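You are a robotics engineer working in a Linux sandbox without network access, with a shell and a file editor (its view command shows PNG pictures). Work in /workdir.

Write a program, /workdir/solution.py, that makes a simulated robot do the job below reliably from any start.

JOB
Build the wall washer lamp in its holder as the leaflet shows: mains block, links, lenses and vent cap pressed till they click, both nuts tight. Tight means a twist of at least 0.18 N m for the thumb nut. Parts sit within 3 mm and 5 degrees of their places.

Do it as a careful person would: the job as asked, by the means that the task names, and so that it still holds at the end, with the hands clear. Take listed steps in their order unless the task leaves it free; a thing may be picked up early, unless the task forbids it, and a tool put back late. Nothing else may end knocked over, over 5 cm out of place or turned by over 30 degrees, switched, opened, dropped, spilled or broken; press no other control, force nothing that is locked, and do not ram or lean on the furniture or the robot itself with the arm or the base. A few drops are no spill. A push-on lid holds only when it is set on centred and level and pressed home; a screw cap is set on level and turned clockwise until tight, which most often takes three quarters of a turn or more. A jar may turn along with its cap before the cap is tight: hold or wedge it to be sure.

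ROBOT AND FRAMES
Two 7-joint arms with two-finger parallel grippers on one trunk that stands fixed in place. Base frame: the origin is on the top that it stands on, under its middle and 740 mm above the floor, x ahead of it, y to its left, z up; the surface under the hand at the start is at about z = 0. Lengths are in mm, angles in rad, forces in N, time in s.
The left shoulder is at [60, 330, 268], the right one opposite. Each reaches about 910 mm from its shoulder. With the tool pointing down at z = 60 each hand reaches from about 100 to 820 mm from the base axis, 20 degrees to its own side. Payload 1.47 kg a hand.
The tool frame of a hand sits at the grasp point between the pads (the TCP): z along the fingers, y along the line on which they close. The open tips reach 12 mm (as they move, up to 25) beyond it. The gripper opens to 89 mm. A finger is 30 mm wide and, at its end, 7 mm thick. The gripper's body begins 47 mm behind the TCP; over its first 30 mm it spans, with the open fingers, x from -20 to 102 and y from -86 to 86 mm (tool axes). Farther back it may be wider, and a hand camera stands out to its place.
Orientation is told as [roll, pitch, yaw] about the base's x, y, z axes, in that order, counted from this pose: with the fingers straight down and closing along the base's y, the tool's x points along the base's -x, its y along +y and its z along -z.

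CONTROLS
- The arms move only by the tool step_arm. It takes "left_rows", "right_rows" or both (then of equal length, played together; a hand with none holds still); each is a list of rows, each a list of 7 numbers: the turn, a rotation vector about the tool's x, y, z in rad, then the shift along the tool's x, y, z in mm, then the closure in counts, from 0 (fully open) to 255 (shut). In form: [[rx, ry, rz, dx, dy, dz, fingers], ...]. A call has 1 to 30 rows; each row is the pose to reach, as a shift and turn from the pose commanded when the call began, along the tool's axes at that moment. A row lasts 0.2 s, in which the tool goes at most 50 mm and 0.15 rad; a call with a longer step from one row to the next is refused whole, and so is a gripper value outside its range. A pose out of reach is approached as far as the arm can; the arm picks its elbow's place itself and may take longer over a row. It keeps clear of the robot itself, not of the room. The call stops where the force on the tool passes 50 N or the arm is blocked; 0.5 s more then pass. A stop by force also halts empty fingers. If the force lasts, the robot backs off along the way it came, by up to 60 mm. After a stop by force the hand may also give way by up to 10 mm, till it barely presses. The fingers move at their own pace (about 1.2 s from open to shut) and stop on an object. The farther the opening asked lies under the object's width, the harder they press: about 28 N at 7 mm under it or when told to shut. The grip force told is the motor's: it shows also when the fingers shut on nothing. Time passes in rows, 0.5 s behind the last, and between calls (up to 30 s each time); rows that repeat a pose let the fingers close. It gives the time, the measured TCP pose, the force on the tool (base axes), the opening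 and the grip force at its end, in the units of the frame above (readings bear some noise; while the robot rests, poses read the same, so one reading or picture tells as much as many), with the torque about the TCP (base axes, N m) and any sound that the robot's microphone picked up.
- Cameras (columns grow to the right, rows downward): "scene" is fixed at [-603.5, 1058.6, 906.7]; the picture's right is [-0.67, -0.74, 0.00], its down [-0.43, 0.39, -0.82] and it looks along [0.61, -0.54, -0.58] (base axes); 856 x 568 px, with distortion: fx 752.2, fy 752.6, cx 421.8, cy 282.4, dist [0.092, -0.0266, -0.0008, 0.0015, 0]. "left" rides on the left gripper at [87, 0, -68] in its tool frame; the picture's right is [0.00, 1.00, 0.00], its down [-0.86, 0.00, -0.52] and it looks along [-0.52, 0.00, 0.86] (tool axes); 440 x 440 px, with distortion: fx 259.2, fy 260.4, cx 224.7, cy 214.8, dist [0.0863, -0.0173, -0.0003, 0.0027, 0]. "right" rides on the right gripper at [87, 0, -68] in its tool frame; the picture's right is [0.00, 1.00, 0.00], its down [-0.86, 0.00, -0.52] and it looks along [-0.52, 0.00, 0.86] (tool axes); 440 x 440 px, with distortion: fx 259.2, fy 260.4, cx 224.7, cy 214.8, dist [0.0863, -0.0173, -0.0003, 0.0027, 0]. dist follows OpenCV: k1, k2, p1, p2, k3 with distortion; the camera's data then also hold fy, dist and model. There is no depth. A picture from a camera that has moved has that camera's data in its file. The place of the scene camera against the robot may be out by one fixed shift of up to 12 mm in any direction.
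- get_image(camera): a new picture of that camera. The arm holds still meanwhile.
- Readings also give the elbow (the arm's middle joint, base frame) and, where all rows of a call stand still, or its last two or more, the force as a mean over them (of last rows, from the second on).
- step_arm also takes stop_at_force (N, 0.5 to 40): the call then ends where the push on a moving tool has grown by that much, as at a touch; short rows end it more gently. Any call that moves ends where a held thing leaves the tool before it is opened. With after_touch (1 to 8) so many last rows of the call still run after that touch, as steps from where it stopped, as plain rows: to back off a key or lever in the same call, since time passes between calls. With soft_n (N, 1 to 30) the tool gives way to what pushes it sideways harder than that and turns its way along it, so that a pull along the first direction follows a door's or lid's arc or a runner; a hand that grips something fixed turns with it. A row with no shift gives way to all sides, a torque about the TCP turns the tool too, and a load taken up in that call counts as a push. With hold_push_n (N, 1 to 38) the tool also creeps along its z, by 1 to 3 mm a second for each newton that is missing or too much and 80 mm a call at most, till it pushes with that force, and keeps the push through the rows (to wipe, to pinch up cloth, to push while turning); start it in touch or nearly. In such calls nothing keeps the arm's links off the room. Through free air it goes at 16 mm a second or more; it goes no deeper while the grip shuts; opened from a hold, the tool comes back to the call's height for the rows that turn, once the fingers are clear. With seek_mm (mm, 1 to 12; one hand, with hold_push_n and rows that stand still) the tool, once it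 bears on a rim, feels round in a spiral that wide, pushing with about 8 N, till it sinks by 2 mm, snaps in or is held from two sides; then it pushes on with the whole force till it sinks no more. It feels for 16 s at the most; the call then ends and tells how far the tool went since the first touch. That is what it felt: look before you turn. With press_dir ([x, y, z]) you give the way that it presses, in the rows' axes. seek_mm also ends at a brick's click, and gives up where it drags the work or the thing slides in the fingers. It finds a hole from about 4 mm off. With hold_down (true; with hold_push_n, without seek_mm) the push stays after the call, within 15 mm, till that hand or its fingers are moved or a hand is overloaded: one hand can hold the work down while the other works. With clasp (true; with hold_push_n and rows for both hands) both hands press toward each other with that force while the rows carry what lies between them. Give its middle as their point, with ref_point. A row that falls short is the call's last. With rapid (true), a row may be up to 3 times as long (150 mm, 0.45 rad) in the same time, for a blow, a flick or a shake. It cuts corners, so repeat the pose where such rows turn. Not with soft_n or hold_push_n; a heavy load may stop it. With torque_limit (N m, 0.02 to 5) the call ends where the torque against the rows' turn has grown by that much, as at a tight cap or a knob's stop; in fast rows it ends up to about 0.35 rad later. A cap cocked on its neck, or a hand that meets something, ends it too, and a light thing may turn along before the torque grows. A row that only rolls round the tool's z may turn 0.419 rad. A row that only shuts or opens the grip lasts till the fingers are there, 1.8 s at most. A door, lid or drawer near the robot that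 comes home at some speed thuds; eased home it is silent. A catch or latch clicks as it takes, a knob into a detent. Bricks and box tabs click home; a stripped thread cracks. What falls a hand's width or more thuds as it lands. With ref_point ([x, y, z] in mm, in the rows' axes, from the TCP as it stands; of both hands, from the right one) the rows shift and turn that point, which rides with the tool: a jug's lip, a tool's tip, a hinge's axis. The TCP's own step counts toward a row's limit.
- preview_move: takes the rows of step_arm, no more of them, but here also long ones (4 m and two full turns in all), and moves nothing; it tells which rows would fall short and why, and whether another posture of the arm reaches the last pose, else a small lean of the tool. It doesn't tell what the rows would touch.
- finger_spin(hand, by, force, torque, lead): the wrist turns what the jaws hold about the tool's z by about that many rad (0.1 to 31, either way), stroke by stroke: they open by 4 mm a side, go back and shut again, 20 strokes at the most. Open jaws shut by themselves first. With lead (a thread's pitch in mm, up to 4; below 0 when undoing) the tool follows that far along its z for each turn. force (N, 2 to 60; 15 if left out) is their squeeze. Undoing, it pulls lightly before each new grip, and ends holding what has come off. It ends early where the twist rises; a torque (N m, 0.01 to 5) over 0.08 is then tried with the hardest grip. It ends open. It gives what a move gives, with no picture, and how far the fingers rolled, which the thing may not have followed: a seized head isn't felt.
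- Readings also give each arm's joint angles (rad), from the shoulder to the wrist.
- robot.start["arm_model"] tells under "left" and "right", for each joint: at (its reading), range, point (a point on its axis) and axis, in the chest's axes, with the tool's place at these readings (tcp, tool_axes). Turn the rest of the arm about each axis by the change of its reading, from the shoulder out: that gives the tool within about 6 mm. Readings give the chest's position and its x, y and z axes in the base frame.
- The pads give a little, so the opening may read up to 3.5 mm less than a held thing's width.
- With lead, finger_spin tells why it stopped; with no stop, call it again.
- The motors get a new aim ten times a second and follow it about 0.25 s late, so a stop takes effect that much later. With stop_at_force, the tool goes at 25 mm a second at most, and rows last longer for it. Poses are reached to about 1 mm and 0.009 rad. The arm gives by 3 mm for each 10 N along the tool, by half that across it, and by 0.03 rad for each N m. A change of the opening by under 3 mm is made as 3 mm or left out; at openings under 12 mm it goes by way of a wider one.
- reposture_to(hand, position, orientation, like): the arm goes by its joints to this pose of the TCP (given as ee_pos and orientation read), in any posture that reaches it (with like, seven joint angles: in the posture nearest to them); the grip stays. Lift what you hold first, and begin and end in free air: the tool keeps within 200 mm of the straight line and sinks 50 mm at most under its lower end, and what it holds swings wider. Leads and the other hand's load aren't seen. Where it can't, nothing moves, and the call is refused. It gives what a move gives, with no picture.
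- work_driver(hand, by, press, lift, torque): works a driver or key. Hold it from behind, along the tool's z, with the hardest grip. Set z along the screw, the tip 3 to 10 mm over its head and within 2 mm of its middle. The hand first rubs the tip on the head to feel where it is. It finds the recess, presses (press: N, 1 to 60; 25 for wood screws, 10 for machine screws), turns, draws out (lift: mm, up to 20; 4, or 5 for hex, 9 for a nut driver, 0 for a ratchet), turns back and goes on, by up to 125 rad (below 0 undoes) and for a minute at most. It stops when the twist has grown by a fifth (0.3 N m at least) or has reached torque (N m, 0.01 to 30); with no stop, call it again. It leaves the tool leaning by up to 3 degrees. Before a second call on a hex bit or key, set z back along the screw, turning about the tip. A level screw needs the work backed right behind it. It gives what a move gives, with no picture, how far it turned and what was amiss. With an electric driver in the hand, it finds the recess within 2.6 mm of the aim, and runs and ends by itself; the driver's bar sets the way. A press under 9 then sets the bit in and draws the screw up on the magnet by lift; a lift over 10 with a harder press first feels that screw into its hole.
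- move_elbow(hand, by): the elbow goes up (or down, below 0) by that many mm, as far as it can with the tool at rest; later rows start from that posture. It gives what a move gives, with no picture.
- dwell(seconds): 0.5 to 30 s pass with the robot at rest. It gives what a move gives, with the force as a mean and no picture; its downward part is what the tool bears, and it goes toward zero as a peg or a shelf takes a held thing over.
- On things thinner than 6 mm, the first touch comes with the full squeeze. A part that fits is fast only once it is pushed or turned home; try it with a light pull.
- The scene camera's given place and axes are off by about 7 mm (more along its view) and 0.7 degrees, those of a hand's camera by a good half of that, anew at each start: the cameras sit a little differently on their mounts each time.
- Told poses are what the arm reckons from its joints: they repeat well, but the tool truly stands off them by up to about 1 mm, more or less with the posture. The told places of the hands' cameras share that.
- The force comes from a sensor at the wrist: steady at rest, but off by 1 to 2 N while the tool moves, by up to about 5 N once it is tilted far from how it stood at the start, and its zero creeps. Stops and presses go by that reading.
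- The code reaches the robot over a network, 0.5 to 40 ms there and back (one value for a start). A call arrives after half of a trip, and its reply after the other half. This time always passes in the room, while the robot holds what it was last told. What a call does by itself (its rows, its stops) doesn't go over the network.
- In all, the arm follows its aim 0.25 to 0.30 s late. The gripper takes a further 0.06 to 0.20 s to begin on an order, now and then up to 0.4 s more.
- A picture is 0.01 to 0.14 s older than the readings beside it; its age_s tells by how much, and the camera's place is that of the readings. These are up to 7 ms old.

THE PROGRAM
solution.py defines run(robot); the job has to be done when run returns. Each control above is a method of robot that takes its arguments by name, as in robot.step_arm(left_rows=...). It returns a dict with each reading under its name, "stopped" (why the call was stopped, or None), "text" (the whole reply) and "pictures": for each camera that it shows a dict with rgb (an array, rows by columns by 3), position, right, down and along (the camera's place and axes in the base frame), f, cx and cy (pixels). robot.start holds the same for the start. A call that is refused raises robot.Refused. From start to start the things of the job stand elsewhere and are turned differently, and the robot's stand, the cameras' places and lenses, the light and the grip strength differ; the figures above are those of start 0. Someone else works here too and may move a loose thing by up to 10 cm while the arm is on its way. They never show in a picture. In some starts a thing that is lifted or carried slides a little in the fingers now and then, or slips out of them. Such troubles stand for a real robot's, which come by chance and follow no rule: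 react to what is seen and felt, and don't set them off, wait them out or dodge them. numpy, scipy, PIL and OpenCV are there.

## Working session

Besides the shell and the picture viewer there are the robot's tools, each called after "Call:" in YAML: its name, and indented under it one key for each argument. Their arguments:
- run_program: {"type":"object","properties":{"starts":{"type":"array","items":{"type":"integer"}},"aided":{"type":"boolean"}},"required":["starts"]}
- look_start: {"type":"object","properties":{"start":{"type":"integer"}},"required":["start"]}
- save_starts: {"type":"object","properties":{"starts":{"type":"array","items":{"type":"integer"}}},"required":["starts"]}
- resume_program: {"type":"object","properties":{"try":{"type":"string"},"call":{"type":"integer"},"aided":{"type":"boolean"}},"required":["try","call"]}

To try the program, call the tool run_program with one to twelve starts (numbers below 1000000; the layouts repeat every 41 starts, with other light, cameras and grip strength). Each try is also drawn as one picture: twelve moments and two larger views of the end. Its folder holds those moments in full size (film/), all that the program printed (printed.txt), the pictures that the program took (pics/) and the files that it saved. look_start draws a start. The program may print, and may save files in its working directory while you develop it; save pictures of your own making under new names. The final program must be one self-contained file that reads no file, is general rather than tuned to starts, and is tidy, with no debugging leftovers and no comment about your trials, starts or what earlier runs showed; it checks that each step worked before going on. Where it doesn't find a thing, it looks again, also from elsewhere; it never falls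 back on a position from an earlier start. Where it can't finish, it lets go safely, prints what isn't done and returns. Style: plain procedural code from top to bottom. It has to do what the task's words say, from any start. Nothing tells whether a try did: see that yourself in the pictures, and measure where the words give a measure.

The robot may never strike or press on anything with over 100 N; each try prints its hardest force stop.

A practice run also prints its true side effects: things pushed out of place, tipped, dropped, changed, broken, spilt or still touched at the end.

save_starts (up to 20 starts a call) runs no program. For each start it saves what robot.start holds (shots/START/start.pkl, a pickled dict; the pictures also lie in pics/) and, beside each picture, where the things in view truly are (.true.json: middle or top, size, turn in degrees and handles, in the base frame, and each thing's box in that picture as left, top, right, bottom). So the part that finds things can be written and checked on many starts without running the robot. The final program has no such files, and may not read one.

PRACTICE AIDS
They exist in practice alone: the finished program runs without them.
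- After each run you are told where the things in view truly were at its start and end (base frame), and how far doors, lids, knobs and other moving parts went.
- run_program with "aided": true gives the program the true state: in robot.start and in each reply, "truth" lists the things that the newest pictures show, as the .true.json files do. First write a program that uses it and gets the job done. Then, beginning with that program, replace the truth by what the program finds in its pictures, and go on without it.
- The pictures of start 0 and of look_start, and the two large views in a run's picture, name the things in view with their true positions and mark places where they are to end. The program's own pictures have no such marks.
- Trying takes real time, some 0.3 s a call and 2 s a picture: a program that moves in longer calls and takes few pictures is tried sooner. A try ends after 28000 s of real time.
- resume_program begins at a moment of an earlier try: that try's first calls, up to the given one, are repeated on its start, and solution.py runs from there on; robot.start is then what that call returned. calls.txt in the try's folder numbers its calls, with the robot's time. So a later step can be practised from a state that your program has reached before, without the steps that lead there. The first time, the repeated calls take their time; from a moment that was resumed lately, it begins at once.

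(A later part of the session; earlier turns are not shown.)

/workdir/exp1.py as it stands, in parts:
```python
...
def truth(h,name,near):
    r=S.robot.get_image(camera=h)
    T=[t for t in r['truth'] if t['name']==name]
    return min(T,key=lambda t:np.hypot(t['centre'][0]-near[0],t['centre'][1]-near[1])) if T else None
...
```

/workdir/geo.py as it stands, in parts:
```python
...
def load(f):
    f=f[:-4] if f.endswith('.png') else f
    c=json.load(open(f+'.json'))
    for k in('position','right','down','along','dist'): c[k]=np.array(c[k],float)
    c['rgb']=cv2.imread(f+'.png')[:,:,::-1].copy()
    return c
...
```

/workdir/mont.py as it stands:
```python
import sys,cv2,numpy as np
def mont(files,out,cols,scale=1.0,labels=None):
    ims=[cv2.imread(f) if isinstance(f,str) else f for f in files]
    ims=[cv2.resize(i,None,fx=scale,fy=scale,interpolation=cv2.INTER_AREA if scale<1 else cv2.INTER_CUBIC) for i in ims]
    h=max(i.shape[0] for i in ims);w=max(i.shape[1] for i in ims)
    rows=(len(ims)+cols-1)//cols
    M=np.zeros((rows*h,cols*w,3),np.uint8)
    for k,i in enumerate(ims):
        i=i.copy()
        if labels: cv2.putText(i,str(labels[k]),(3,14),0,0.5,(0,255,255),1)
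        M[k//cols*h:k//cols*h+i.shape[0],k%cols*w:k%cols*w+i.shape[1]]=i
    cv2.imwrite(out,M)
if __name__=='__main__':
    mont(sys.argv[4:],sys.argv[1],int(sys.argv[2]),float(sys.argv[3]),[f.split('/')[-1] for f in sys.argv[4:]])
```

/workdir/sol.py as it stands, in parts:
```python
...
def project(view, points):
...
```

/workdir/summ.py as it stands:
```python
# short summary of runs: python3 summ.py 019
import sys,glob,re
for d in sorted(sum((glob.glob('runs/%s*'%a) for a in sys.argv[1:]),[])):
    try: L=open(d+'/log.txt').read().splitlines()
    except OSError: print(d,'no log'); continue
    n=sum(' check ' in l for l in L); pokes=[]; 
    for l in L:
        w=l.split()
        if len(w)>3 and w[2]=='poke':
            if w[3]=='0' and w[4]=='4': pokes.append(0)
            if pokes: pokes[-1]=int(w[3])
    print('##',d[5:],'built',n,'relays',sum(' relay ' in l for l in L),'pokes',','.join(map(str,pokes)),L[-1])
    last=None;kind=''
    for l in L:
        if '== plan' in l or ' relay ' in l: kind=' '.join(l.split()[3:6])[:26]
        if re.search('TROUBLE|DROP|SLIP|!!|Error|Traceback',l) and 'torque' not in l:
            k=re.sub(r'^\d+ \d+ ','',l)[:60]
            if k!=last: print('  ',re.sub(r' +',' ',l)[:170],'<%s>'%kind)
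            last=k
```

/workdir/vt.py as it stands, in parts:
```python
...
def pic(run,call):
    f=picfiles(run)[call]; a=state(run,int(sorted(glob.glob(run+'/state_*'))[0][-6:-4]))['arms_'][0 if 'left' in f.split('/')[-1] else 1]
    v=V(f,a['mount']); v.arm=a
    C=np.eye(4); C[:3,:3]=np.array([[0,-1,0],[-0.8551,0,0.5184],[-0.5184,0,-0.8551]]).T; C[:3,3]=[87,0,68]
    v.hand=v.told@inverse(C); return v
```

Call:
run_program:
  starts: [0,1,2,4,5,6]
  aided: true

```text
start 0: the program ran to its end; ended at 950 s after 711 calls; force stops 0; side effects: none; picture: runs/019_start0/film.png
truly, at the start (base frame, mm): led driver middle [213.0, 584.0, 11.0], turned -165.0 degrees; led module middle [334.0, 586.0, 7.0], turned -68.0 degrees; reflector middle [184.0, -90.0, 10.0], turned -18.0 degrees; led module middle [493.0, 589.0, 7.0], turned 137.0 degrees; reflector middle [173.0, -2.0, 10.0], turned 174.0 degrees; led module middle [195.0, 427.0, 7.0], turned 174.0 degrees; reflector middle [467.0, -93.0, 10.0], turned 117.0 degrees; lamp cover middle [426.0, 157.0, 26.0], turned -98.0 degrees; mains block middle [421.0, 647.0, 9.0], turned -56.0 degrees; bridge link middle [486.0, 437.0, 7.0], turned 60.0 degrees; collimator lens middle [364.0, -65.0, 8.0], turned -46.0 degrees; bridge link middle [192.0, 705.0, 7.0], turned 158.0 degrees; collimator lens middle [579.0, -212.0, 8.0], turned -3.0 degrees; bridge link middle [463.0, 722.0, 7.0], turned -81.0 degrees; collimator lens middle [84.0, -215.0, 8.0], turned -158.0 degrees; thumb nut middle [280.0, -227.0, 9.0], turned 61.0 degrees
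truly, at the end (base frame, mm): led driver middle [286.0, 281.0, 35.0], turned -90.0 degrees; led module middle [286.0, 220.0, 31.0], turned 90.0 degrees; reflector middle [287.0, 159.0, 43.0], turned 4.0 degrees; led module middle [286.0, 159.0, 31.0], turned 90.0 degrees; reflector middle [286.0, 221.0, 43.0], turned 153.0 degrees; lamp cover middle [426.0, 157.0, 26.0], turned -98.0 degrees; mains block middle [286.0, 325.0, 33.0], turned 90.0 degrees; collimator lens middle [286.0, 221.0, 57.0], turned -90.0 degrees; bridge link middle [286.0, 251.0, 40.0], turned 91.0 degrees; collimator lens middle [287.0, 159.0, 57.0], turned -29.0 degrees; bridge link middle [286.0, 189.0, 40.0], turned 91.0 degrees; collimator lens middle [84.0, -215.0, 8.0], turned -158.0 degrees; thumb nut middle [189.0, 125.0, 9.0], turned 15.0 degrees; thumb nut middle [280.0, -227.0, 9.0], turned 61.0 degrees; vent cap middle [102.0, -74.0, 8.0], turned -146.0 degrees; finned lamp base middle [286.0, 201.0, 44.0], turned -90.0 degrees
Not finished: the lens could not be built in.

start 1: the program ran to its end; ended at 1262 s after 1202 calls; force stops 0; side effects: wj block is still touched; picture: runs/019_start1/film.png
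truly, at the start (base frame, mm): led driver middle [193.0, 447.0, 11.0], turned -18.0 degrees; led module middle [208.0, 238.0, 7.0], turned 48.0 degrees; reflector middle [281.0, -231.0, 10.0], turned 153.0 degrees; led module middle [118.0, 121.0, 7.0], turned -35.0 degrees; reflector middle [505.0, -351.0, 10.0], turned 13.0 degrees; led module middle [385.0, 274.0, 7.0], turned -155.0 degrees; reflector middle [145.0, -41.0, 10.0], turned 7.0 degrees; lamp cover middle [434.0, 46.0, 26.0], turned 94.0 degrees; mains block middle [259.0, 537.0, 9.0], turned -65.0 degrees; bridge link middle [296.0, 259.0, 7.0], turned 73.0 degrees; collimator lens middle [435.0, -262.0, 8.0], turned -104.0 degrees; bridge link middle [350.0, 179.0, 7.0], turned -20.0 degrees; collimator lens middle [427.0, -330.0, 8.0], turned -74.0 degrees; bridge link middle [475.0, 398.0, 7.0], turned 158.0 degrees; collimator lens middle [217.0, -520.0, 8.0], turned -148.0 degrees; thumb nut middle [308.0, -374.0, 9.0], turned 68.0 degrees
truly, at the end (base frame, mm): led driver middle [286.0, 81.0, 35.0], turned -90.0 degrees; led module middle [208.0, 238.0, 7.0], turned 48.0 degrees; reflector middle [281.0, -231.0, 10.0], turned 153.0 degrees; led module middle [118.0, 121.0, 7.0], turned -35.0 degrees; reflector middle [505.0, -351.0, 10.0], turned 13.0 degrees; led module middle [385.0, 274.0, 7.0], turned -155.0 degrees; reflector middle [145.0, -41.0, 10.0], turned 7.0 degrees; lamp cover middle [434.0, 46.0, 26.0], turned 94.0 degrees; mains block middle [288.0, 124.0, 45.0], turned -107.0 degrees; bridge link middle [296.0, 259.0, 7.0], turned 73.0 degrees; collimator lens middle [435.0, -262.0, 8.0], turned -104.0 degrees; bridge link middle [350.0, 179.0, 7.0], turned -20.0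 degrees; collimator lens middle [427.0, -330.0, 8.0], turned -74.0 degrees; bridge link middle [475.0, 398.0, 7.0], turned 158.0 degrees; collimator lens middle [217.0, -520.0, 8.0], turned -148.0 degrees; thumb nut middle [308.0, -374.0, 9.0], turned 68.0 degrees
Not finished: the mains block could not be built in.

start 2: the program ran to its end; ended at 60 s after 55 calls; force stops 0; side effects: none; picture: runs/019_start2/film.png
truly, at the start (base frame, mm): led driver middle [483.0, 588.0, 11.0], turned 11.0 degrees; led module middle [157.0, 497.0, 7.0], turned -39.0 degrees; reflector middle [267.0, -17.0, 10.0], turned -121.0 degrees; led module middle [183.0, 679.0, 7.0], turned 99.0 degrees; reflector middle [90.0, 94.0, 10.0], turned -93.0 degrees; led module middle [239.0, 535.0, 7.0], turned 88.0 degrees; reflector middle [502.0, -85.0, 10.0], turned 170.0 degrees; lamp cover middle [448.0, 278.0, 26.0], turned -83.0 degrees; mains block middle [492.0, 724.0, 9.0], turned -111.0 degrees; bridge link middle [317.0, 521.0, 7.0], turned -117.0 degrees; collimator lens middle [121.0, 7.0, 8.0], turned 35.0 degrees; bridge link middle [292.0, 639.0, 7.0], turned -24.0 degrees; collimator lens middle [184.0, -156.0, 8.0], turned -150.0 degrees; bridge link middle [70.0, 557.0, 7.0], turned -133.0 degrees; collimator lens middle [413.0, 28.0, 8.0], turned 142.0 degrees; thumb nut middle [483.0, 48.0, 9.0], turned 143.0 degrees
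truly, at the end (base frame, mm): led driver middle [483.0, 588.0, 11.0], turned 11.0 degrees; led module middle [157.0, 497.0, 7.0], turned -39.0 degrees; reflector middle [267.0, -17.0, 10.0], turned -121.0 degrees; led module middle [183.0, 679.0, 7.0], turned 99.0 degrees; reflector middle [90.0, 94.0, 10.0], turned -93.0 degrees; led module middle [239.0, 535.0, 7.0], turned 88.0 degrees; reflector middle [502.0, -85.0, 10.0], turned 170.0 degrees; lamp cover middle [448.0, 278.0, 26.0], turned -83.0 degrees; bridge link middle [317.0, 521.0, 7.0], turned -117.0 degrees; collimator lens middle [121.0, 7.0, 8.0], turned 35.0 degrees; bridge link middle [292.0, 639.0, 7.0], turned -24.0 degrees; collimator lens middle [184.0, -156.0, 8.0], turned -150.0 degrees; bridge link middle [70.0, 557.0, 7.0], turned -133.0 degrees; collimator lens middle [413.0, 28.0, 8.0], turned 142.0 degrees; thumb nut middle [483.0, 48.0, 9.0], turned 143.0 degrees; vent cap middle [236.0, -72.0, 8.0], turned -88.0 degrees
Not finished: the right hand has no free way.

start 4: the program ran to its end; ended at 479 s after 370 calls; force stops 0; side effects: none; picture: runs/019_start4/film.png
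truly, at the start (base frame, mm): led driver middle [131.0, 147.0, 11.0], turned 19.0 degrees; led module middle [287.0, 527.0, 7.0], turned -106.0 degrees; reflector middle [77.0, -201.0, 10.0], turned 16.0 degrees; led module middle [357.0, 562.0, 7.0], turned 97.0 degrees; reflector middle [181.0, -66.0, 10.0], turned 26.0 degrees; led module middle [408.0, 362.0, 7.0], turned -170.0 degrees; reflector middle [293.0, -171.0, 10.0], turned 66.0 degrees; lamp cover middle [428.0, 133.0, 26.0], turned -77.0 degrees; mains block middle [549.0, 386.0, 9.0], turned 3.0 degrees; bridge link middle [192.0, 334.0, 7.0], turned -146.0 degrees; collimator lens middle [113.0, -29.0, 8.0], turned -104.0 degrees; bridge link middle [113.0, 264.0, 7.0], turned 128.0 degrees; collimator lens middle [617.0, -159.0, 8.0], turned -74.0 degrees; bridge link middle [375.0, 454.0, 7.0], turned 90.0 degrees; collimator lens middle [270.0, -257.0, 8.0], turned -83.0 degrees; thumb nut middle [119.0, 79.0, 9.0], turned 133.0 degrees
truly, at the end (base frame, mm): led driver middle [285.0, 181.0, 35.0], turned -90.0 degrees; led module middle [285.0, 120.0, 31.0], turned 90.0 degrees; reflector middle [77.0, -201.0, 10.0], turned 16.0 degrees; led module middle [285.0, 58.0, 31.0], turned -90.0 degrees; reflector middle [181.0, -66.0, 10.0], turned 26.0 degrees; led module middle [285.0, -4.0, 31.0], turned 90.0 degrees; reflector middle [293.0, -171.0, 10.0], turned 66.0 degrees; lamp cover middle [428.0, 133.0, 26.0], turned -77.0 degrees; mains block middle [285.0, 224.0, 33.0], turned -90.0 degrees; bridge link middle [192.0, 334.0, 7.0], turned -146.0 degrees; collimator lens middle [113.0, -29.0, 8.0], turned -104.0 degrees; bridge link middle [113.0, 264.0, 7.0], turned 128.0 degrees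; collimator lens middle [617.0, -159.0, 8.0], turned -74.0 degrees; bridge link middle [285.0, 150.0, 40.0], turned -90.0 degrees; collimator lens middle [270.0, -257.0, 8.0], turned -83.0 degrees; thumb nut middle [119.0, 79.0, 9.0], turned 133.0 degrees
Not finished: the link could not be built in.

start 5: the program ran to its end; ended at 63 s after 55 calls; force stops 0; side effects: none; picture: runs/019_start5/film.png
truly, at the start (base frame, mm): led driver middle [123.0, 521.0, 11.0], turned -62.0 degrees; led module middle [590.0, 611.0, 7.0], turned 110.0 degrees; reflector middle [426.0, -209.0, 10.0], turned -29.0 degrees; led module middle [455.0, 642.0, 7.0], turned 65.0 degrees; reflector middle [160.0, 221.0, 10.0], turned -174.0 degrees; led module middle [423.0, 552.0, 7.0], turned -11.0 degrees; reflector middle [186.0, 95.0, 10.0], turned -71.0 degrees; lamp cover middle [420.0, 322.0, 26.0], turned -78.0 degrees; mains block middle [192.0, 747.0, 9.0], turned 153.0 degrees; bridge link middle [98.0, 459.0, 7.0], turned -100.0 degrees; collimator lens middle [433.0, -78.0, 8.0], turned 118.0 degrees; bridge link middle [425.0, 797.0, 7.0], turned -23.0 degrees; collimator lens middle [550.0, -114.0, 8.0], turned -151.0 degrees; bridge link middle [333.0, 666.0, 7.0], turned 0.0 degrees; collimator lens middle [330.0, -14.0, 8.0], turned 136.0 degrees; thumb nut middle [290.0, -73.0, 9.0], turned 80.0 degrees
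truly, at the end (base frame, mm): led driver middle [123.0, 521.0, 11.0], turned -62.0 degrees; led module middle [590.0, 611.0, 7.0], turned 110.0 degrees; reflector middle [426.0, -209.0, 10.0], turned -29.0 degrees; led module middle [455.0, 642.0, 7.0], turned 65.0 degrees; reflector middle [160.0, 221.0, 10.0], turned -174.0 degrees; led module middle [423.0, 552.0, 7.0], turned -11.0 degrees; reflector middle [186.0, 95.0, 10.0], turned -71.0 degrees; lamp cover middle [420.0, 322.0, 26.0], turned -78.0 degrees; mains block middle [192.0, 747.0, 9.0], turned 153.0 degrees; bridge link middle [98.0, 459.0, 7.0], turned -100.0 degrees; collimator lens middle [433.0, -78.0, 8.0], turned 118.0 degrees; bridge link middle [425.0, 797.0, 7.0], turned -23.0 degrees; collimator lens middle [550.0, -114.0, 8.0], turned -151.0 degrees; bridge link middle [333.0, 666.0, 7.0], turned 0.0 degrees; collimator lens middle [330.0, -14.0, 8.0], turned 136.0 degrees; thumb nut middle [290.0, -73.0, 9.0], turned 80.0 degrees
Not finished: the right hand has no free way.

start 6: the program ran to its end; ended at 261 s after 172 calls; force stops 0; side effects: none; picture: runs/019_start6/film.png
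truly, at the start (base frame, mm): led driver middle [142.0, 233.0, 11.0], turned -69.0 degrees; reflector middle [135.0, -109.0, 10.0], turned 155.0 degrees; led module middle [350.0, 478.0, 7.0], turned -109.0 degrees; reflector middle [84.0, -188.0, 10.0], turned -36.0 degrees; led module middle [139.0, 94.0, 7.0], turned 113.0 degrees; reflector middle [548.0, -139.0, 10.0], turned -106.0 degrees; lamp cover middle [405.0, 92.0, 26.0], turned -83.0 degrees; mains block middle [553.0, 518.0, 9.0], turned -161.0 degrees; bridge link middle [394.0, 358.0, 7.0], turned -138.0 degrees; collimator lens middle [405.0, -252.0, 8.0], turned 102.0 degrees; bridge link middle [327.0, 365.0, 7.0], turned -95.0 degrees; collimator lens middle [207.0, -146.0, 8.0], turned 151.0 degrees; bridge link middle [338.0, 319.0, 7.0], turned 16.0 degrees; collimator lens middle [231.0, -325.0, 8.0], turned 26.0 degrees; thumb nut middle [351.0, -158.0, 9.0], turned -22.0 degrees; thumb nut middle [417.0, -168.0, 9.0], turned -111.0 degrees
truly, at the end (base frame, mm): led driver middle [142.0, 233.0, 11.0], turned -69.0 degrees; led module middle [207.0, 378.0, 7.0], turned -173.0 degrees; reflector middle [135.0, -109.0, 10.0], turned 155.0 degrees; led module middle [350.0, 478.0, 7.0], turned -109.0 degrees; reflector middle [84.0, -188.0, 10.0], turned -36.0 degrees; led module middle [139.0, 94.0, 7.0], turned 113.0 degrees; reflector middle [548.0, -139.0, 10.0], turned -106.0 degrees; lamp cover middle [405.0, 92.0, 26.0], turned -83.0 degrees; mains block middle [553.0, 518.0, 9.0], turned -161.0 degrees; bridge link middle [394.0, 358.0, 7.0], turned -138.0 degrees; collimator lens middle [405.0, -252.0, 8.0], turned 102.0 degrees; collimator lens middle [207.0, -146.0,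 8.0], turned 151.0 degrees; bridge link middle [338.0, 319.0, 7.0], turned 16.0 degrees; collimator lens middle [231.0, -325.0, 8.0], turned 26.0 degrees; thumb nut middle [351.0, -158.0, 9.0], turned -22.0 degrees; thumb nut middle [417.0, -168.0, 9.0], turned -111.0 degrees
Not finished: the driver could not be built in.
```

```bash
cd /workdir; python3 summ.py 019
```

```text
## 019_start0 built 13 relays 7 pokes 6,4,0,0,0,0,0,2,0,0,0,0,0 711 950 end real 608
   621 793 TROUBLE the lens is not where it was <right [ 84.34>
   645 845 TROUBLE the left hand has no free way <right [ 85.16>
   661 870 TROUBLE the lens is not where it was <right [ 85.31>
   670 886 TROUBLE the left hand has no free way <right [ 85.31>
   686 910 TROUBLE the lens is not where it was <right [ 85.11>
   695 926 TROUBLE the left hand has no free way <right [ 85.11>
   711 950 TROUBLE the lens is not where it was <right [ 85.18>
## 019_start1 built 1 relays 1 pokes 0,29,29,29,29,29 1202 1262 end real 810
   157 209 !! step_arm (heard: thud) stopped in row 7 (left hand): the held thing left the tool; the commanded pose is now the measured one <plan mains block>
   157 209 DROP mains block [269.6 547.9 200.7] 26.70 stopped in row 7 (left hand): the held thing left the tool; the commanded pose is now the measured one <plan mains block>
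   157 209 TROUBLE the mains block left the fingers <plan mains block>
   180 234 gripped 36.00 23.80 [-0.24 -0.34 -0.65] 0.54 [ 0.37 -0. 1.2 ] 1.82 | off [0.6 0. 0. ] turn -0 tilt 180 SLIP <plan mains block>
   193 247 hover 0.63 [ 0.23 -0. 0.21] 1.89 | off [ 0.6 0.3 -0.2] turn 0 tilt 179 SLIP <plan mains block>
   367 416 TROUBLE the mains block does not go into its seat <plan mains block>
   378 429 !! step_arm () stopped in row 4 (left hand): the held thing left the tool; the commanded pose is now the measured one <plan mains block>
   378 429 DROP mains block [290.7 604.6 56.7] 26.70 stopped in row 4 (left hand): the held thing left the tool; the commanded pose is now the measured one <plan mains block>
   378 429 TROUBLE the mains block left the fingers <plan mains block>
   403 458 gripped 36.00 24.40 [-0.14 0.4 0.86] 0.50 [ 0.45 0. -0.53] 8.38 | off [-0.5 0.2 -1. ] turn 89 tilt 90 SLIP <plan mains block>
   415 470 hover 0.34 [-4.03 0. -4.18] 4.51 | off [-0. -0.4 -3.2] turn -23 tilt 90 SLIP <plan mains block>
   578 629 TROUBLE the mains block does not go into its seat <plan mains block>
   620 674 gripped 36.00 23.70 [ 0.19 -0.22 -0.15] 0.50 [ 0.47 -0. 1.72] 6.84 | off [-0.2 0.1 -1. ] turn -88 tilt 90 SLIP <plan mains block>
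   632 686 hover 0.55 [-0.12 -0. -1.89] 6.54 | off [-0.6 0.3 -1. ] turn 58 tilt 90 SLIP <plan mains block>
   776 829 TROUBLE the mains block does not go into its seat <plan mains block>
   810 867 TROUBLE the mains block is not where it was <plan mains block>
   832 892 gripped 36.00 23.50 [-0.51 -0. -0.04] 0.48 [0.7 0. 1.46] 6.31 | off [-0.1 -0.1 -1. ] turn 32 tilt 90 SLIP <plan mains block>
   844 904 hover 0.53 [ 0.79 -0. -2.67] 8.00 | off [-0.3 -0. -2.4] turn 71 tilt 90 SLIP <plan mains block>
   1000 1058 TROUBLE the mains block does not go into its seat <plan mains block>
   1041 1102 gripped 36.30 27.50 [ 0. 0.21 -0.85] 0.51 [ 0.24 -0. 0.9 ] 6.02 | off [ 0. -0.6 -1. ] turn 90 tilt 90 SLIP <plan mains block>
   1053 1114 hover 0.56 [-0.44 0. -0.09] 6.27 | off [ 0. -0.2 -0.9] turn 11 tilt 90 SLIP <plan mains block>
   1202 1262 TROUBLE the mains block does not go into its seat <plan mains block>
## 019_start2 built 0 relays 0 pokes  55 60 end real 29
## 019_start4 built 6 relays 11 pokes 2,1,0,0,0,0 370 479 end real 308
   152 218 gripped 16.10 22.80 [ 0.12 -0.29 -0.48] 0.52 [-3.3 -0. -3.06] 0.46 | off [-0.1 -5.3 -0. ] turn 0 tilt 0 SLIP <left [546.97 385.68]>
   279 374 TROUBLE no room for the fingers at the blue module <plan blue module>
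   370 479 TROUBLE the left hand has no place to look from <left [113.26 266.05]>
## 019_start5 built 0 relays 0 pokes  55 63 end real 29
## 019_start6 built 0 relays 5 pokes  172 261 end real 163
   83 129 TROUBLE the driver is not where it was <left [137.03 247.44]>
   109 172 TROUBLE the right hand has no free way <left [141.52 234.54]>
   124 193 TROUBLE the driver is not where it was <left [137.21 245.44]>
   132 205 TROUBLE the right hand has no free way <left [137.21 245.44]>
   148 227 TROUBLE the driver is not where it was <left [141.43 233.96]>
   157 241 TROUBLE the right hand has no free way <left [141.43 233.96]>
   172 261 TROUBLE the driver is not where it was <left [140.07 237.85]>
```

```bash
cd /workdir && cut -c1-250 runs/019_start2/log.txt | head -12; echo; grep -v "poke\|press\|pregrasp\|hover\|check\|gauge" runs/019_start4/log.txt | cut -c1-200 | sed -e 's/  */ /g' | tail -n +4| head -70
```

```text
47 52 preview [  1.23 627.66 214.     1.87   0.     0.  ] 7 (row 4: the arm would meet the other arm; short by 25.0 mm and 0.0 rad; no clear posture reaches the last pose from here; it does with the tool turned by [0.384, 0.349, 0.0] rad about the ba
48 52 preview [  1.23 627.66 214.     1.87   0.     0.  ] 1 (row 7: the arm would meet the other arm; short by 13.0 mm and 0.0 rad; no clear posture reaches the last pose from here; it does with the tool turned by [0.384, 0.349, 0.0] rad about the ba
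49 52 preview [  1.23 627.66 214.     1.87   0.     0.  ] 1 (row 8: the arm would meet the other arm; short by 18.0 mm and 0.0 rad; no clear posture reaches the last pose from here; it does with the tool turned by [0.384, 0.349, 0.0] rad about the ba
49 52 straighten right [ 0.48  1.09  1.17  1.29 -0.98  1.37 -1.49]
53 60 preview [  1.23 627.66 214.     1.87   0.     0.  ]  (row 6: the arm would meet the other arm; short by 12.0 mm and 0.07 rad; no clear posture reaches the last pose from here; it does with the tool turned by [0.384, 0.349, 0.0] rad about the ba
54 60 preview [  1.23 627.66 214.     1.87   0.     0.  ] (row 6: the arm would meet the other arm; short by 36.0 mm and 0.192 rad; no clear posture reaches the last pose from here; it does with the tool turned by [0.384, 0.349, 0.0] rad about the ba
55 60 preview [  1.23 627.66 214.     1.87   0.     0.  ] (row 8: the arm would meet the other arm; short by 48.0 mm and 0.192 rad; no clear posture reaches the last pose from here; it does with the tool turned by [0.384, 0.349, 0.0] rad about the ba
55 60 end real 29

55 57 preview [ -1.15 320. 330. 0. 0. 0. ] right hand would fall short: row 11, 12, 13, 14 (row 11: the arm would meet the robot's body; short by 20.0 mm and 1.85 rad; another posture o
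55 57 straighten right [-1.08 0.12 2.2 2.16 -0.12 1.06 -1.76]
77 89 calibrated left 18 [ 2.91 -2.15 -2.25] [ 0.53 -0.16 -0.24] [285.14 57.26] -90.22 0.19 0.56
77 89 loose ((link (113.30 266.10) 1.00) (driver (131.30 148.30) 0.98) (reflector (290.80 -169.70) 0.77) (reflector (76.70 -199.50) 0.70) (link (192.40 336.30) 1.00) (blue module (407.20 363.40) 0.99)
77 89 relay left [131.33 148.34] [165. 140.] 14.90 49
77 89 straighten left [-0.41 -0.86 1. 2.43 0.72 1.34 1.21]
83 122 looked driver [131.33 148.34] (([131.01 147.17] 18.09 0.91)) | T led driver [131.0, 147.0] yaw 19.0 tilt 0 z [0.0, 22.0]
90 133 gripped 49.20 23.60 [ 0.38 -0.06 0. ] 0.65 [-0.23 -0. 0.02] 1.31 | off [-0.1 -0.1 0. ] turn 0 tilt 0
97 144 == plan driver right [164.77 139.7 ] 30
100 150 straighten left [-0.2 -0.74 -0.65 2.23 -0.42 1.55 0.45]
109 163 looked driver [164.77 139.7 ] (([164.62 139.78] 29.15 0.93)) | T led driver [165.0, 139.0] yaw 29.0 tilt 0 z [0.0, 22.0]
116 171 gripped 40.00 23.10 [-0.31 -0.18 -0.24] 0.40 [-1.68 -0. -2.12] 1.26 | off [0.4 0.2 0. ] turn -0 tilt 0
139 200 relay left [546.97 385.68] [515. 385.] 0.00 16
145 211 looked mains block [546.97 385.68] (([548.06 391.32] 3.55 0.55)) | T mains block [549.0, 386.0] yaw 3.0 tilt 0 z [0.0, 18.0]
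152 218 gripped 16.10 22.80 [ 0.12 -0.29 -0.48] 0.52 [-3.3 -0. -3.06] 0.46 | off [-0.1 -5.3 -0. ] turn 0 tilt 0 SLIP
159 232 == plan mains block left [514.8 384.37] 61
159 232 straighten left [-0.92 0.35 0.8 2.25 -0.39 0.68 0.28]
169 244 looked mains block [514.8 384.37] (([510.66 384.2 ] 96.92 0.53)) | T mains block [509.0, 384.0] yaw -83.0 tilt 0 z [0.0, 18.0]
176 251 gripped 36.00 24.90 [ 0.52 -0.09 -0.84] 0.82 [ 0.63 -0. 0.85] 0.33 | off [0.2 0.2 0. ] turn 0 tilt 0
205 292 == plan red module left [285.33 527.89] 65
211 299 looked red module [285.33 527.89] (([287.19 527.22] 73.80 0.82)) | T led module [287.0, 527.0] yaw -106.0 tilt 0 z [0.0, 14.0]
220 309 gripped 42.00 23.10 [ 0.12 -0.18 0.06] 0.85 [-1.31 0. -0.79] 0.93 | off [-0.3 -0.1 -0. ] turn 0 tilt 0
231 328 == plan green module left [355.94 560.98] 64
235 329 preview [ 0.49 345.86 69. 1.21 0. 0. ] left hand would fall short: row 15, 16, 17 (row 15: joint 7 at its end (1 is at the shoulder); short by 4.0 mm and 1.03 rad; another posture
236 329 preview [ 0.49 345.86 69. 1.21 0. 0. ] left hand would fall short: row 15, 16, 17 (row 15: joint 7 at its end (1 is at the shoulder); short by 4.0 mm and 1.03 rad; another posture
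237 329 preview [ 0.49 345.86 69. 1.21 0. 0. ] left hand would fall short: row 15, 16, 17 (row 15: joint 7 at its end (1 is at the shoulder); short by 4.0 mm and 1.012 rad; another postur
237 329 straighten left [ 0.85 -0.28 -0.12 2.82 -0.06 0.6 -0.8 ]
243 336 looked green module [355.94 560.98] (([357.51 562.45] 97.26 0.86)) | T led module [357.0, 562.0] yaw 97.0 tilt 0 z [0.0, 14.0]
251 344 gripped 42.00 22.80 [ 0.38 0.19 -0.34] 0.73 [-1.6 0. -1.37] 1.91 | off [-0.5 -0.2 0. ] turn -0 tilt 0
252 344 preview [ -0.88 353.32 50.3 -0.69 0. 0. ] left hand would fall short: row 15, 16, 17, 18 (row 15: the arm would meet the robot's body; short by 9.0 mm and 1.658 rad; another posture 
253 344 preview [ -0.88 353.32 50.3 -0.69 0. 0. ] left hand would fall short: row 15, 16, 17, 18 (row 15: the arm would meet the robot's body; short by 8.0 mm and 1.658 rad; another posture 
254 344 preview [ -0.88 353.32 50.3 -0.69 0. 0. ] left hand would fall short: row 15, 16, 17, 18 (row 15: the arm would meet the robot's body; short by 9.0 mm and 1.658 rad; another posture 
254 344 straighten left [-0.76 0.13 0.1 2.58 -0.03 0.43 1.06]
273 369 == plan blue module left [414.04 415.71] 68
279 374 looked blue module [414.04 415.71] (([409.24 413.29] 19.05 0.83)) | T led module [409.0, 413.0] yaw -161.0 tilt 0 z [0.0, 14.0]
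279 374 TROUBLE no room for the fingers at the blue module
279 374 relay left [409.24 413.29] [410. 385.] 0.00 42
282 376 looked blue module [409.24 413.29] (([409.28 413.46] 19.11 0.81)) | T led module [409.0, 413.0] yaw -161.0 tilt 0 z [0.0, 14.0]
291 385 gripped 42.00 23.80 [-0.12 0.3 0.22] 0.81 [0.11 0. 0.27] 0.18 | off [-0.4 -0.1 -0. ] turn 0 tilt 0
298 396 == plan blue module left [410.68 385.04] 68
306 406 looked blue module [410.68 385.04] (([410.73 385.07] 8.37 0.81)) | T led module [410.0, 385.0] yaw -171.0 tilt 0 z [0.0, 14.0]
316 416 gripped 42.00 27.50 [-0.19 -0.6 0.46] 0.81 [-0.74 0. -0.67] 0.99 | off [-0.6 0.4 -0. ] turn -0 tilt 0
327 433 == plan link left [374.91 454.04] 63
331 436 preview [ 0.18 319.78 69. 1.39 0. 0. ] left hand would fall short: row 15, 16 (row 15: joint 2, 7 at its end (1 is at the shoulder); short by 1.0 mm and 0.838 rad; another posture
332 436 preview [ 0.18 319.78 69. 1.39 0. 0. ] left hand would fall short: row 15, 16 (row 15: joint 2, 7 at its end (1 is at the shoulder); short by 1.0 mm and 0.838 rad; another posture
333 436 preview [ 0.18 319.78 69. 1.39 0. 0. ] left hand would fall short: row 15, 16 (row 15: joint 2, 7 at its end (1 is at the shoulder); short by 1.0 mm and 0.82 rad; another posture 
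333 436 straighten left [ 0.46 -0.53 -0. 2.97 0. 0.7 -1.11]
339 443 looked link [374.91 454.04] (([375.18 454.25] 90.08 0.95)) | T bridge link [375.0, 454.0] yaw 90.0 tilt 0 z [0.0, 14.0]
347 451 gripped 16.10 25.60 [-0.01 0.02 -0.38] 0.80 [-3.55 -0. -3.32] 1.28 | off [-0.3 0.2 -0. ] turn 0 tilt 0
348 451 preview [ -0.68 290.73 62.42 -0.89 0. 0. ] left hand would fall short: row 15, 16, 17 (row 15: the arm would meet the robot's body; short by 1.0 mm and 1.431 rad; another posture of t
349 451 preview [ -0.68 290.73 62.42 -0.89 0. 0. ] left hand would fall short: row 15, 16, 17 (row 15: the arm would meet the robot's body; short by 2.0 mm and 1.431 rad; another posture of t
350 451 preview [ -0.68 290.73 62.42 -0.89 0. 0. ] left hand would fall short: row 15, 16, 17 (row 15: the arm would meet the robot's body; short by 1.0 mm and 1.431 rad; another posture of t
350 451 straighten left [-0.54 0.02 0.15 2.72 0. 0.41 1.18]
370 479 relay left [113.26 266.05] [200. 175.] 29.79 16
370 479 TROUBLE the left hand has no place to look from
370 479 relay left [113.26 266.05] [200. 175.] 29.79 16
370 479 TROUBLE the left hand has no place to look from
370 479 relay left [113.26 266.05] [200. 175.] 29.79 16
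370 479 TROUBLE the left hand has no place to look from
370 479 relay left [113.26 266.05] [200. 175.] 29.79 16
370 479 TROUBLE the left hand has no place to look from
370 479 relay left [113.26 266.05] [200. 175.] 29.79 16
370 479 TROUBLE the left hand has no place to look from
370 479 relay left [113.26 266.05] [200. 175.] 29.79 16
370 479 TROUBLE the left hand has no place to look from
370 479 relay left [113.26 266.05] [200. 175.] 29.79 16
370 479 TROUBLE the left hand has no place to look from
370 479 relay left [113.26 266.05] [200. 175.] 29.79 16
370 479 TROUBLE the left hand has no place to look from
370 479 end real 308
```

```bash
cd /workdir && grep -v "poke\|press\|pregrasp\|hover\|check\|gauge" runs/019_start6/log.txt | cut -c1-230 | sed -e 's/  */ /g' | tail -n +4| head -22; grep -c straighten runs/019_*/log.txt; grep -h preview runs/019_*/log.txt | sed -e 's/.*(row [0-9]*: //' -e 's/; short.*//' | sort | uniq -c
```

```text
55 58 preview [ -1.15 320. 330. 0. 0. 0. ] right hand would fall short: row 11, 12, 13, 14 (row 11: the arm would meet the robot's body; short by 20.0 mm and 1.85 rad; another posture of the arm reaches the last pos
55 58 straighten right [-1.06 0.14 2.18 2.17 -0.14 1.05 -1.75]
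77 91 calibrated left 16 [-2.88 3.09 9.61] [-0.94 0.12 -0.07] [283.98 58.04] -89.38 0.27 0.72
77 91 loose ((lens (206.30 -144.00) 1.00) (nut (415.60 -164.10) 0.90) (reflector (86.30 -186.90) 0.77) (blue module (138.10 93.30) 0.97) (cover (404.00 90.10) 0.98) (link (392.10 358.80) 0.96) (link (327.50 365.20) 0.99) (mains bl
77 91 relay left [137.03 247.44] [165. 0.] 29.79 40
77 91 straighten left [-0.42 -0.87 1.01 2.42 0.72 1.35 1.22]
83 129 looked driver [137.03 247.44] () | T led driver [142.0, 233.0] yaw -69.0 tilt 0 z [0.0, 22.0]
83 129 TROUBLE the driver is not where it was
85 134 straighten left [-0.25 -0.72 -0.62 2.23 -0.39 1.54 0.41]
91 143 relay left [141.52 234.54] [165. 0.] 29.79 40
93 151 straighten left [-1.15 -0.54 0. 2.25 0. 1.43 -0. ]
99 157 looked driver [141.52 234.54] () | T led driver [142.0, 233.0] yaw -69.0 tilt 0 z [0.0, 22.0]
99 157 TROUBLE the driver is not where it was
101 163 straighten left [-0.27 -0.71 -0.6 2.23 -0.38 1.53 0.41]
104 166 straighten right [-1.16 -0.54 0.01 2.24 0. 1.44 -0. ]
109 172 TROUBLE the right hand has no free way
109 172 straighten right [ 1.52 -0.54 0.04 2.24 0.02 1.44 -0.02]
114 176 relay left [137.21 245.44] [165. 0.] 29.79 40
116 184 straighten right [-0.13 -0.77 -0.68 2.22 -0.45 1.58 0.5 ]
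118 186 straighten left [-1.16 -0.54 0. 2.25 0. 1.43 -0. ]
124 193 looked driver [137.21 245.44] () | T led driver [142.0, 233.0] yaw -69.0 tilt 0 z [0.0, 22.0]
124 193 TROUBLE the driver is not where it was
runs/019_start0/log.txt:27
runs/019_start1/log.txt:23
runs/019_start2/log.txt:1
runs/019_start4/log.txt:8
runs/019_start5/log.txt:1
runs/019_start6/log.txt:19
     38 joint 2, 7 at its end (1 is at the shoulder)
     13 joint 7 at its end (1 is at the shoulder)
     12 the arm would meet the other arm
     51 the arm would meet the robot's body
```

```bash
cd /workdir && grep -n "looked" runs/019_start1/log.txt | cut -c1-170; python3 - <<'E'
from vt import *
import ast
run='runs/019_start1'
T=dict(ast.literal_eval(l) for l in open(run+'/truth.txt'))
ims=[]
for l in open(run+'/log.txt'):
    if 'looked mains' in l:
        c=int(l.split()[0]); v=pic(run,c); t=[t for t in T[c] if 'mains' in t['name']]
        if not t: continue
        t=t[0]; p=project(v,np.array(t['centre'],float)); 
        im=cv2.getRectSubPix(v.rgb[:,:,::-1].astype(np.uint8).copy(),(110,110),tuple(map(float,p))); ims.append(im)
print(t)
mont(ims,'v/m.png',4,2.4)
E
```

```text
11:84 124 looked driver [191.47 446.09] (([192.68 446.59] -18.07 0.92)) | T led driver [193.0, 447.0] yaw -18.0 tilt 0 z [0.0, 22.0]
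17:109 160 looked driver [269.74 420.65] (([269.96 420.23] -66.74 0.86)) | T led driver [270.0, 421.0] yaw -67.0 tilt 0 z [0.0, 22.0]
30:144 199 looked mains block [259.23 536.8 ] (([259.11 536.83] 114.84 0.95)) | T mains block [259.0, 537.0] yaw -65.0 tilt 0 z [0.0, 18.0]
46:172 226 looked mains block [290.56 604.84] (([290.48 604.48] 96.53 0.73)) | T mains block [291.0, 605.0] yaw 97.0 tilt 180 z [0.0, 18.0]
98:394 449 looked mains block [295.91 580.7 ] (([296.64 580.52] 103.72 0.50)) | T mains block [297.0, 580.0] yaw -108.0 tilt 90 z [0.0, 16.0]
151:612 666 looked mains block [296.4  580.84] (([296.24 580.26] 103.20 0.53)) | T mains block [297.0, 580.0] yaw -77.0 tilt 90 z [0.0, 16.0]
204:810 867 looked mains block [296.39 581.53] () | T mains block [297.0, 581.0] yaw -77.0 tilt 90 z [0.0, 16.0]
212:825 884 looked mains block [295.69 581.73] (([295.91 581.13] 102.99 0.53)) | T mains block [297.0, 581.0] yaw -77.0 tilt 90 z [0.0, 16.0]
265:1034 1095 looked mains block [296.15 582.03] (([296.24 581.85] 101.55 0.44)) | T mains block [296.0, 582.0] yaw -77.0 tilt 90 z [0.0, 16.0]
{'name': 'mains block', 'centre': [296.0, 582.0, 8.0], 'size': [16.0, 36.0, 18.0], 'yaw': -77.0, 'tilt': 90, 'foot_top_z': [0.0, 16.0]}
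```

View /workdir/v/m.png

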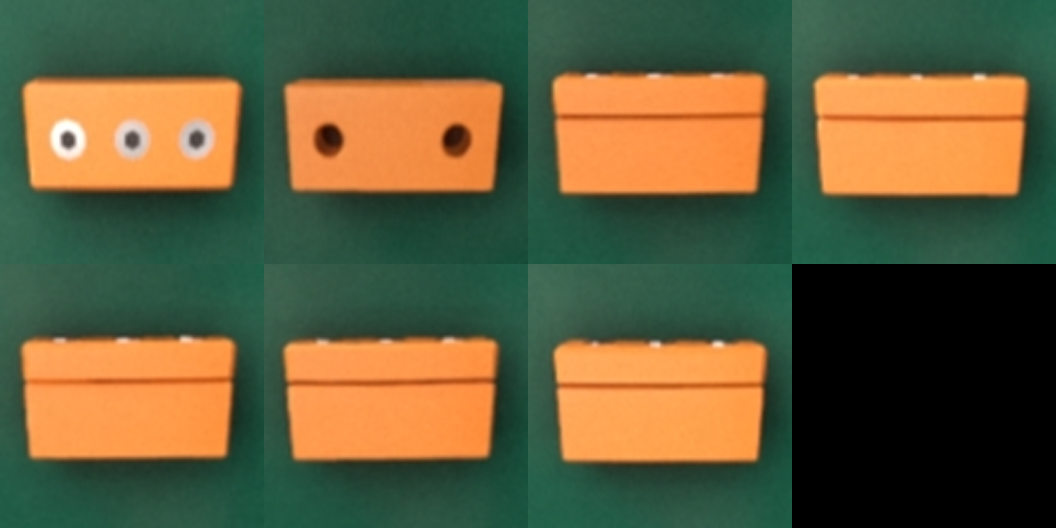

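```bash
cd /workdir && python3 - <<'E'
from vt import *
ims=[pic(r,c).rgb[:,:,::-1].astype(np.uint8) for r,c in (('runs/019_start6',83),('runs/019_start0',621),('runs/019_start4',145))]
mont(ims,'v/m.png',3,1)
s=pickle.load(open('shots/0/start.pkl','rb'))['arm_model']['left']; print(s['range'])
E
```

```text
[[-3.05433, 3.05433], [-2.02458, 2.05949], [-3.05433, 3.05433], [-0.05236, 3.15905], [-3.05433, 3.05433], [-1.65806, 3.10669], [-3.05433, 3.05433]]
```

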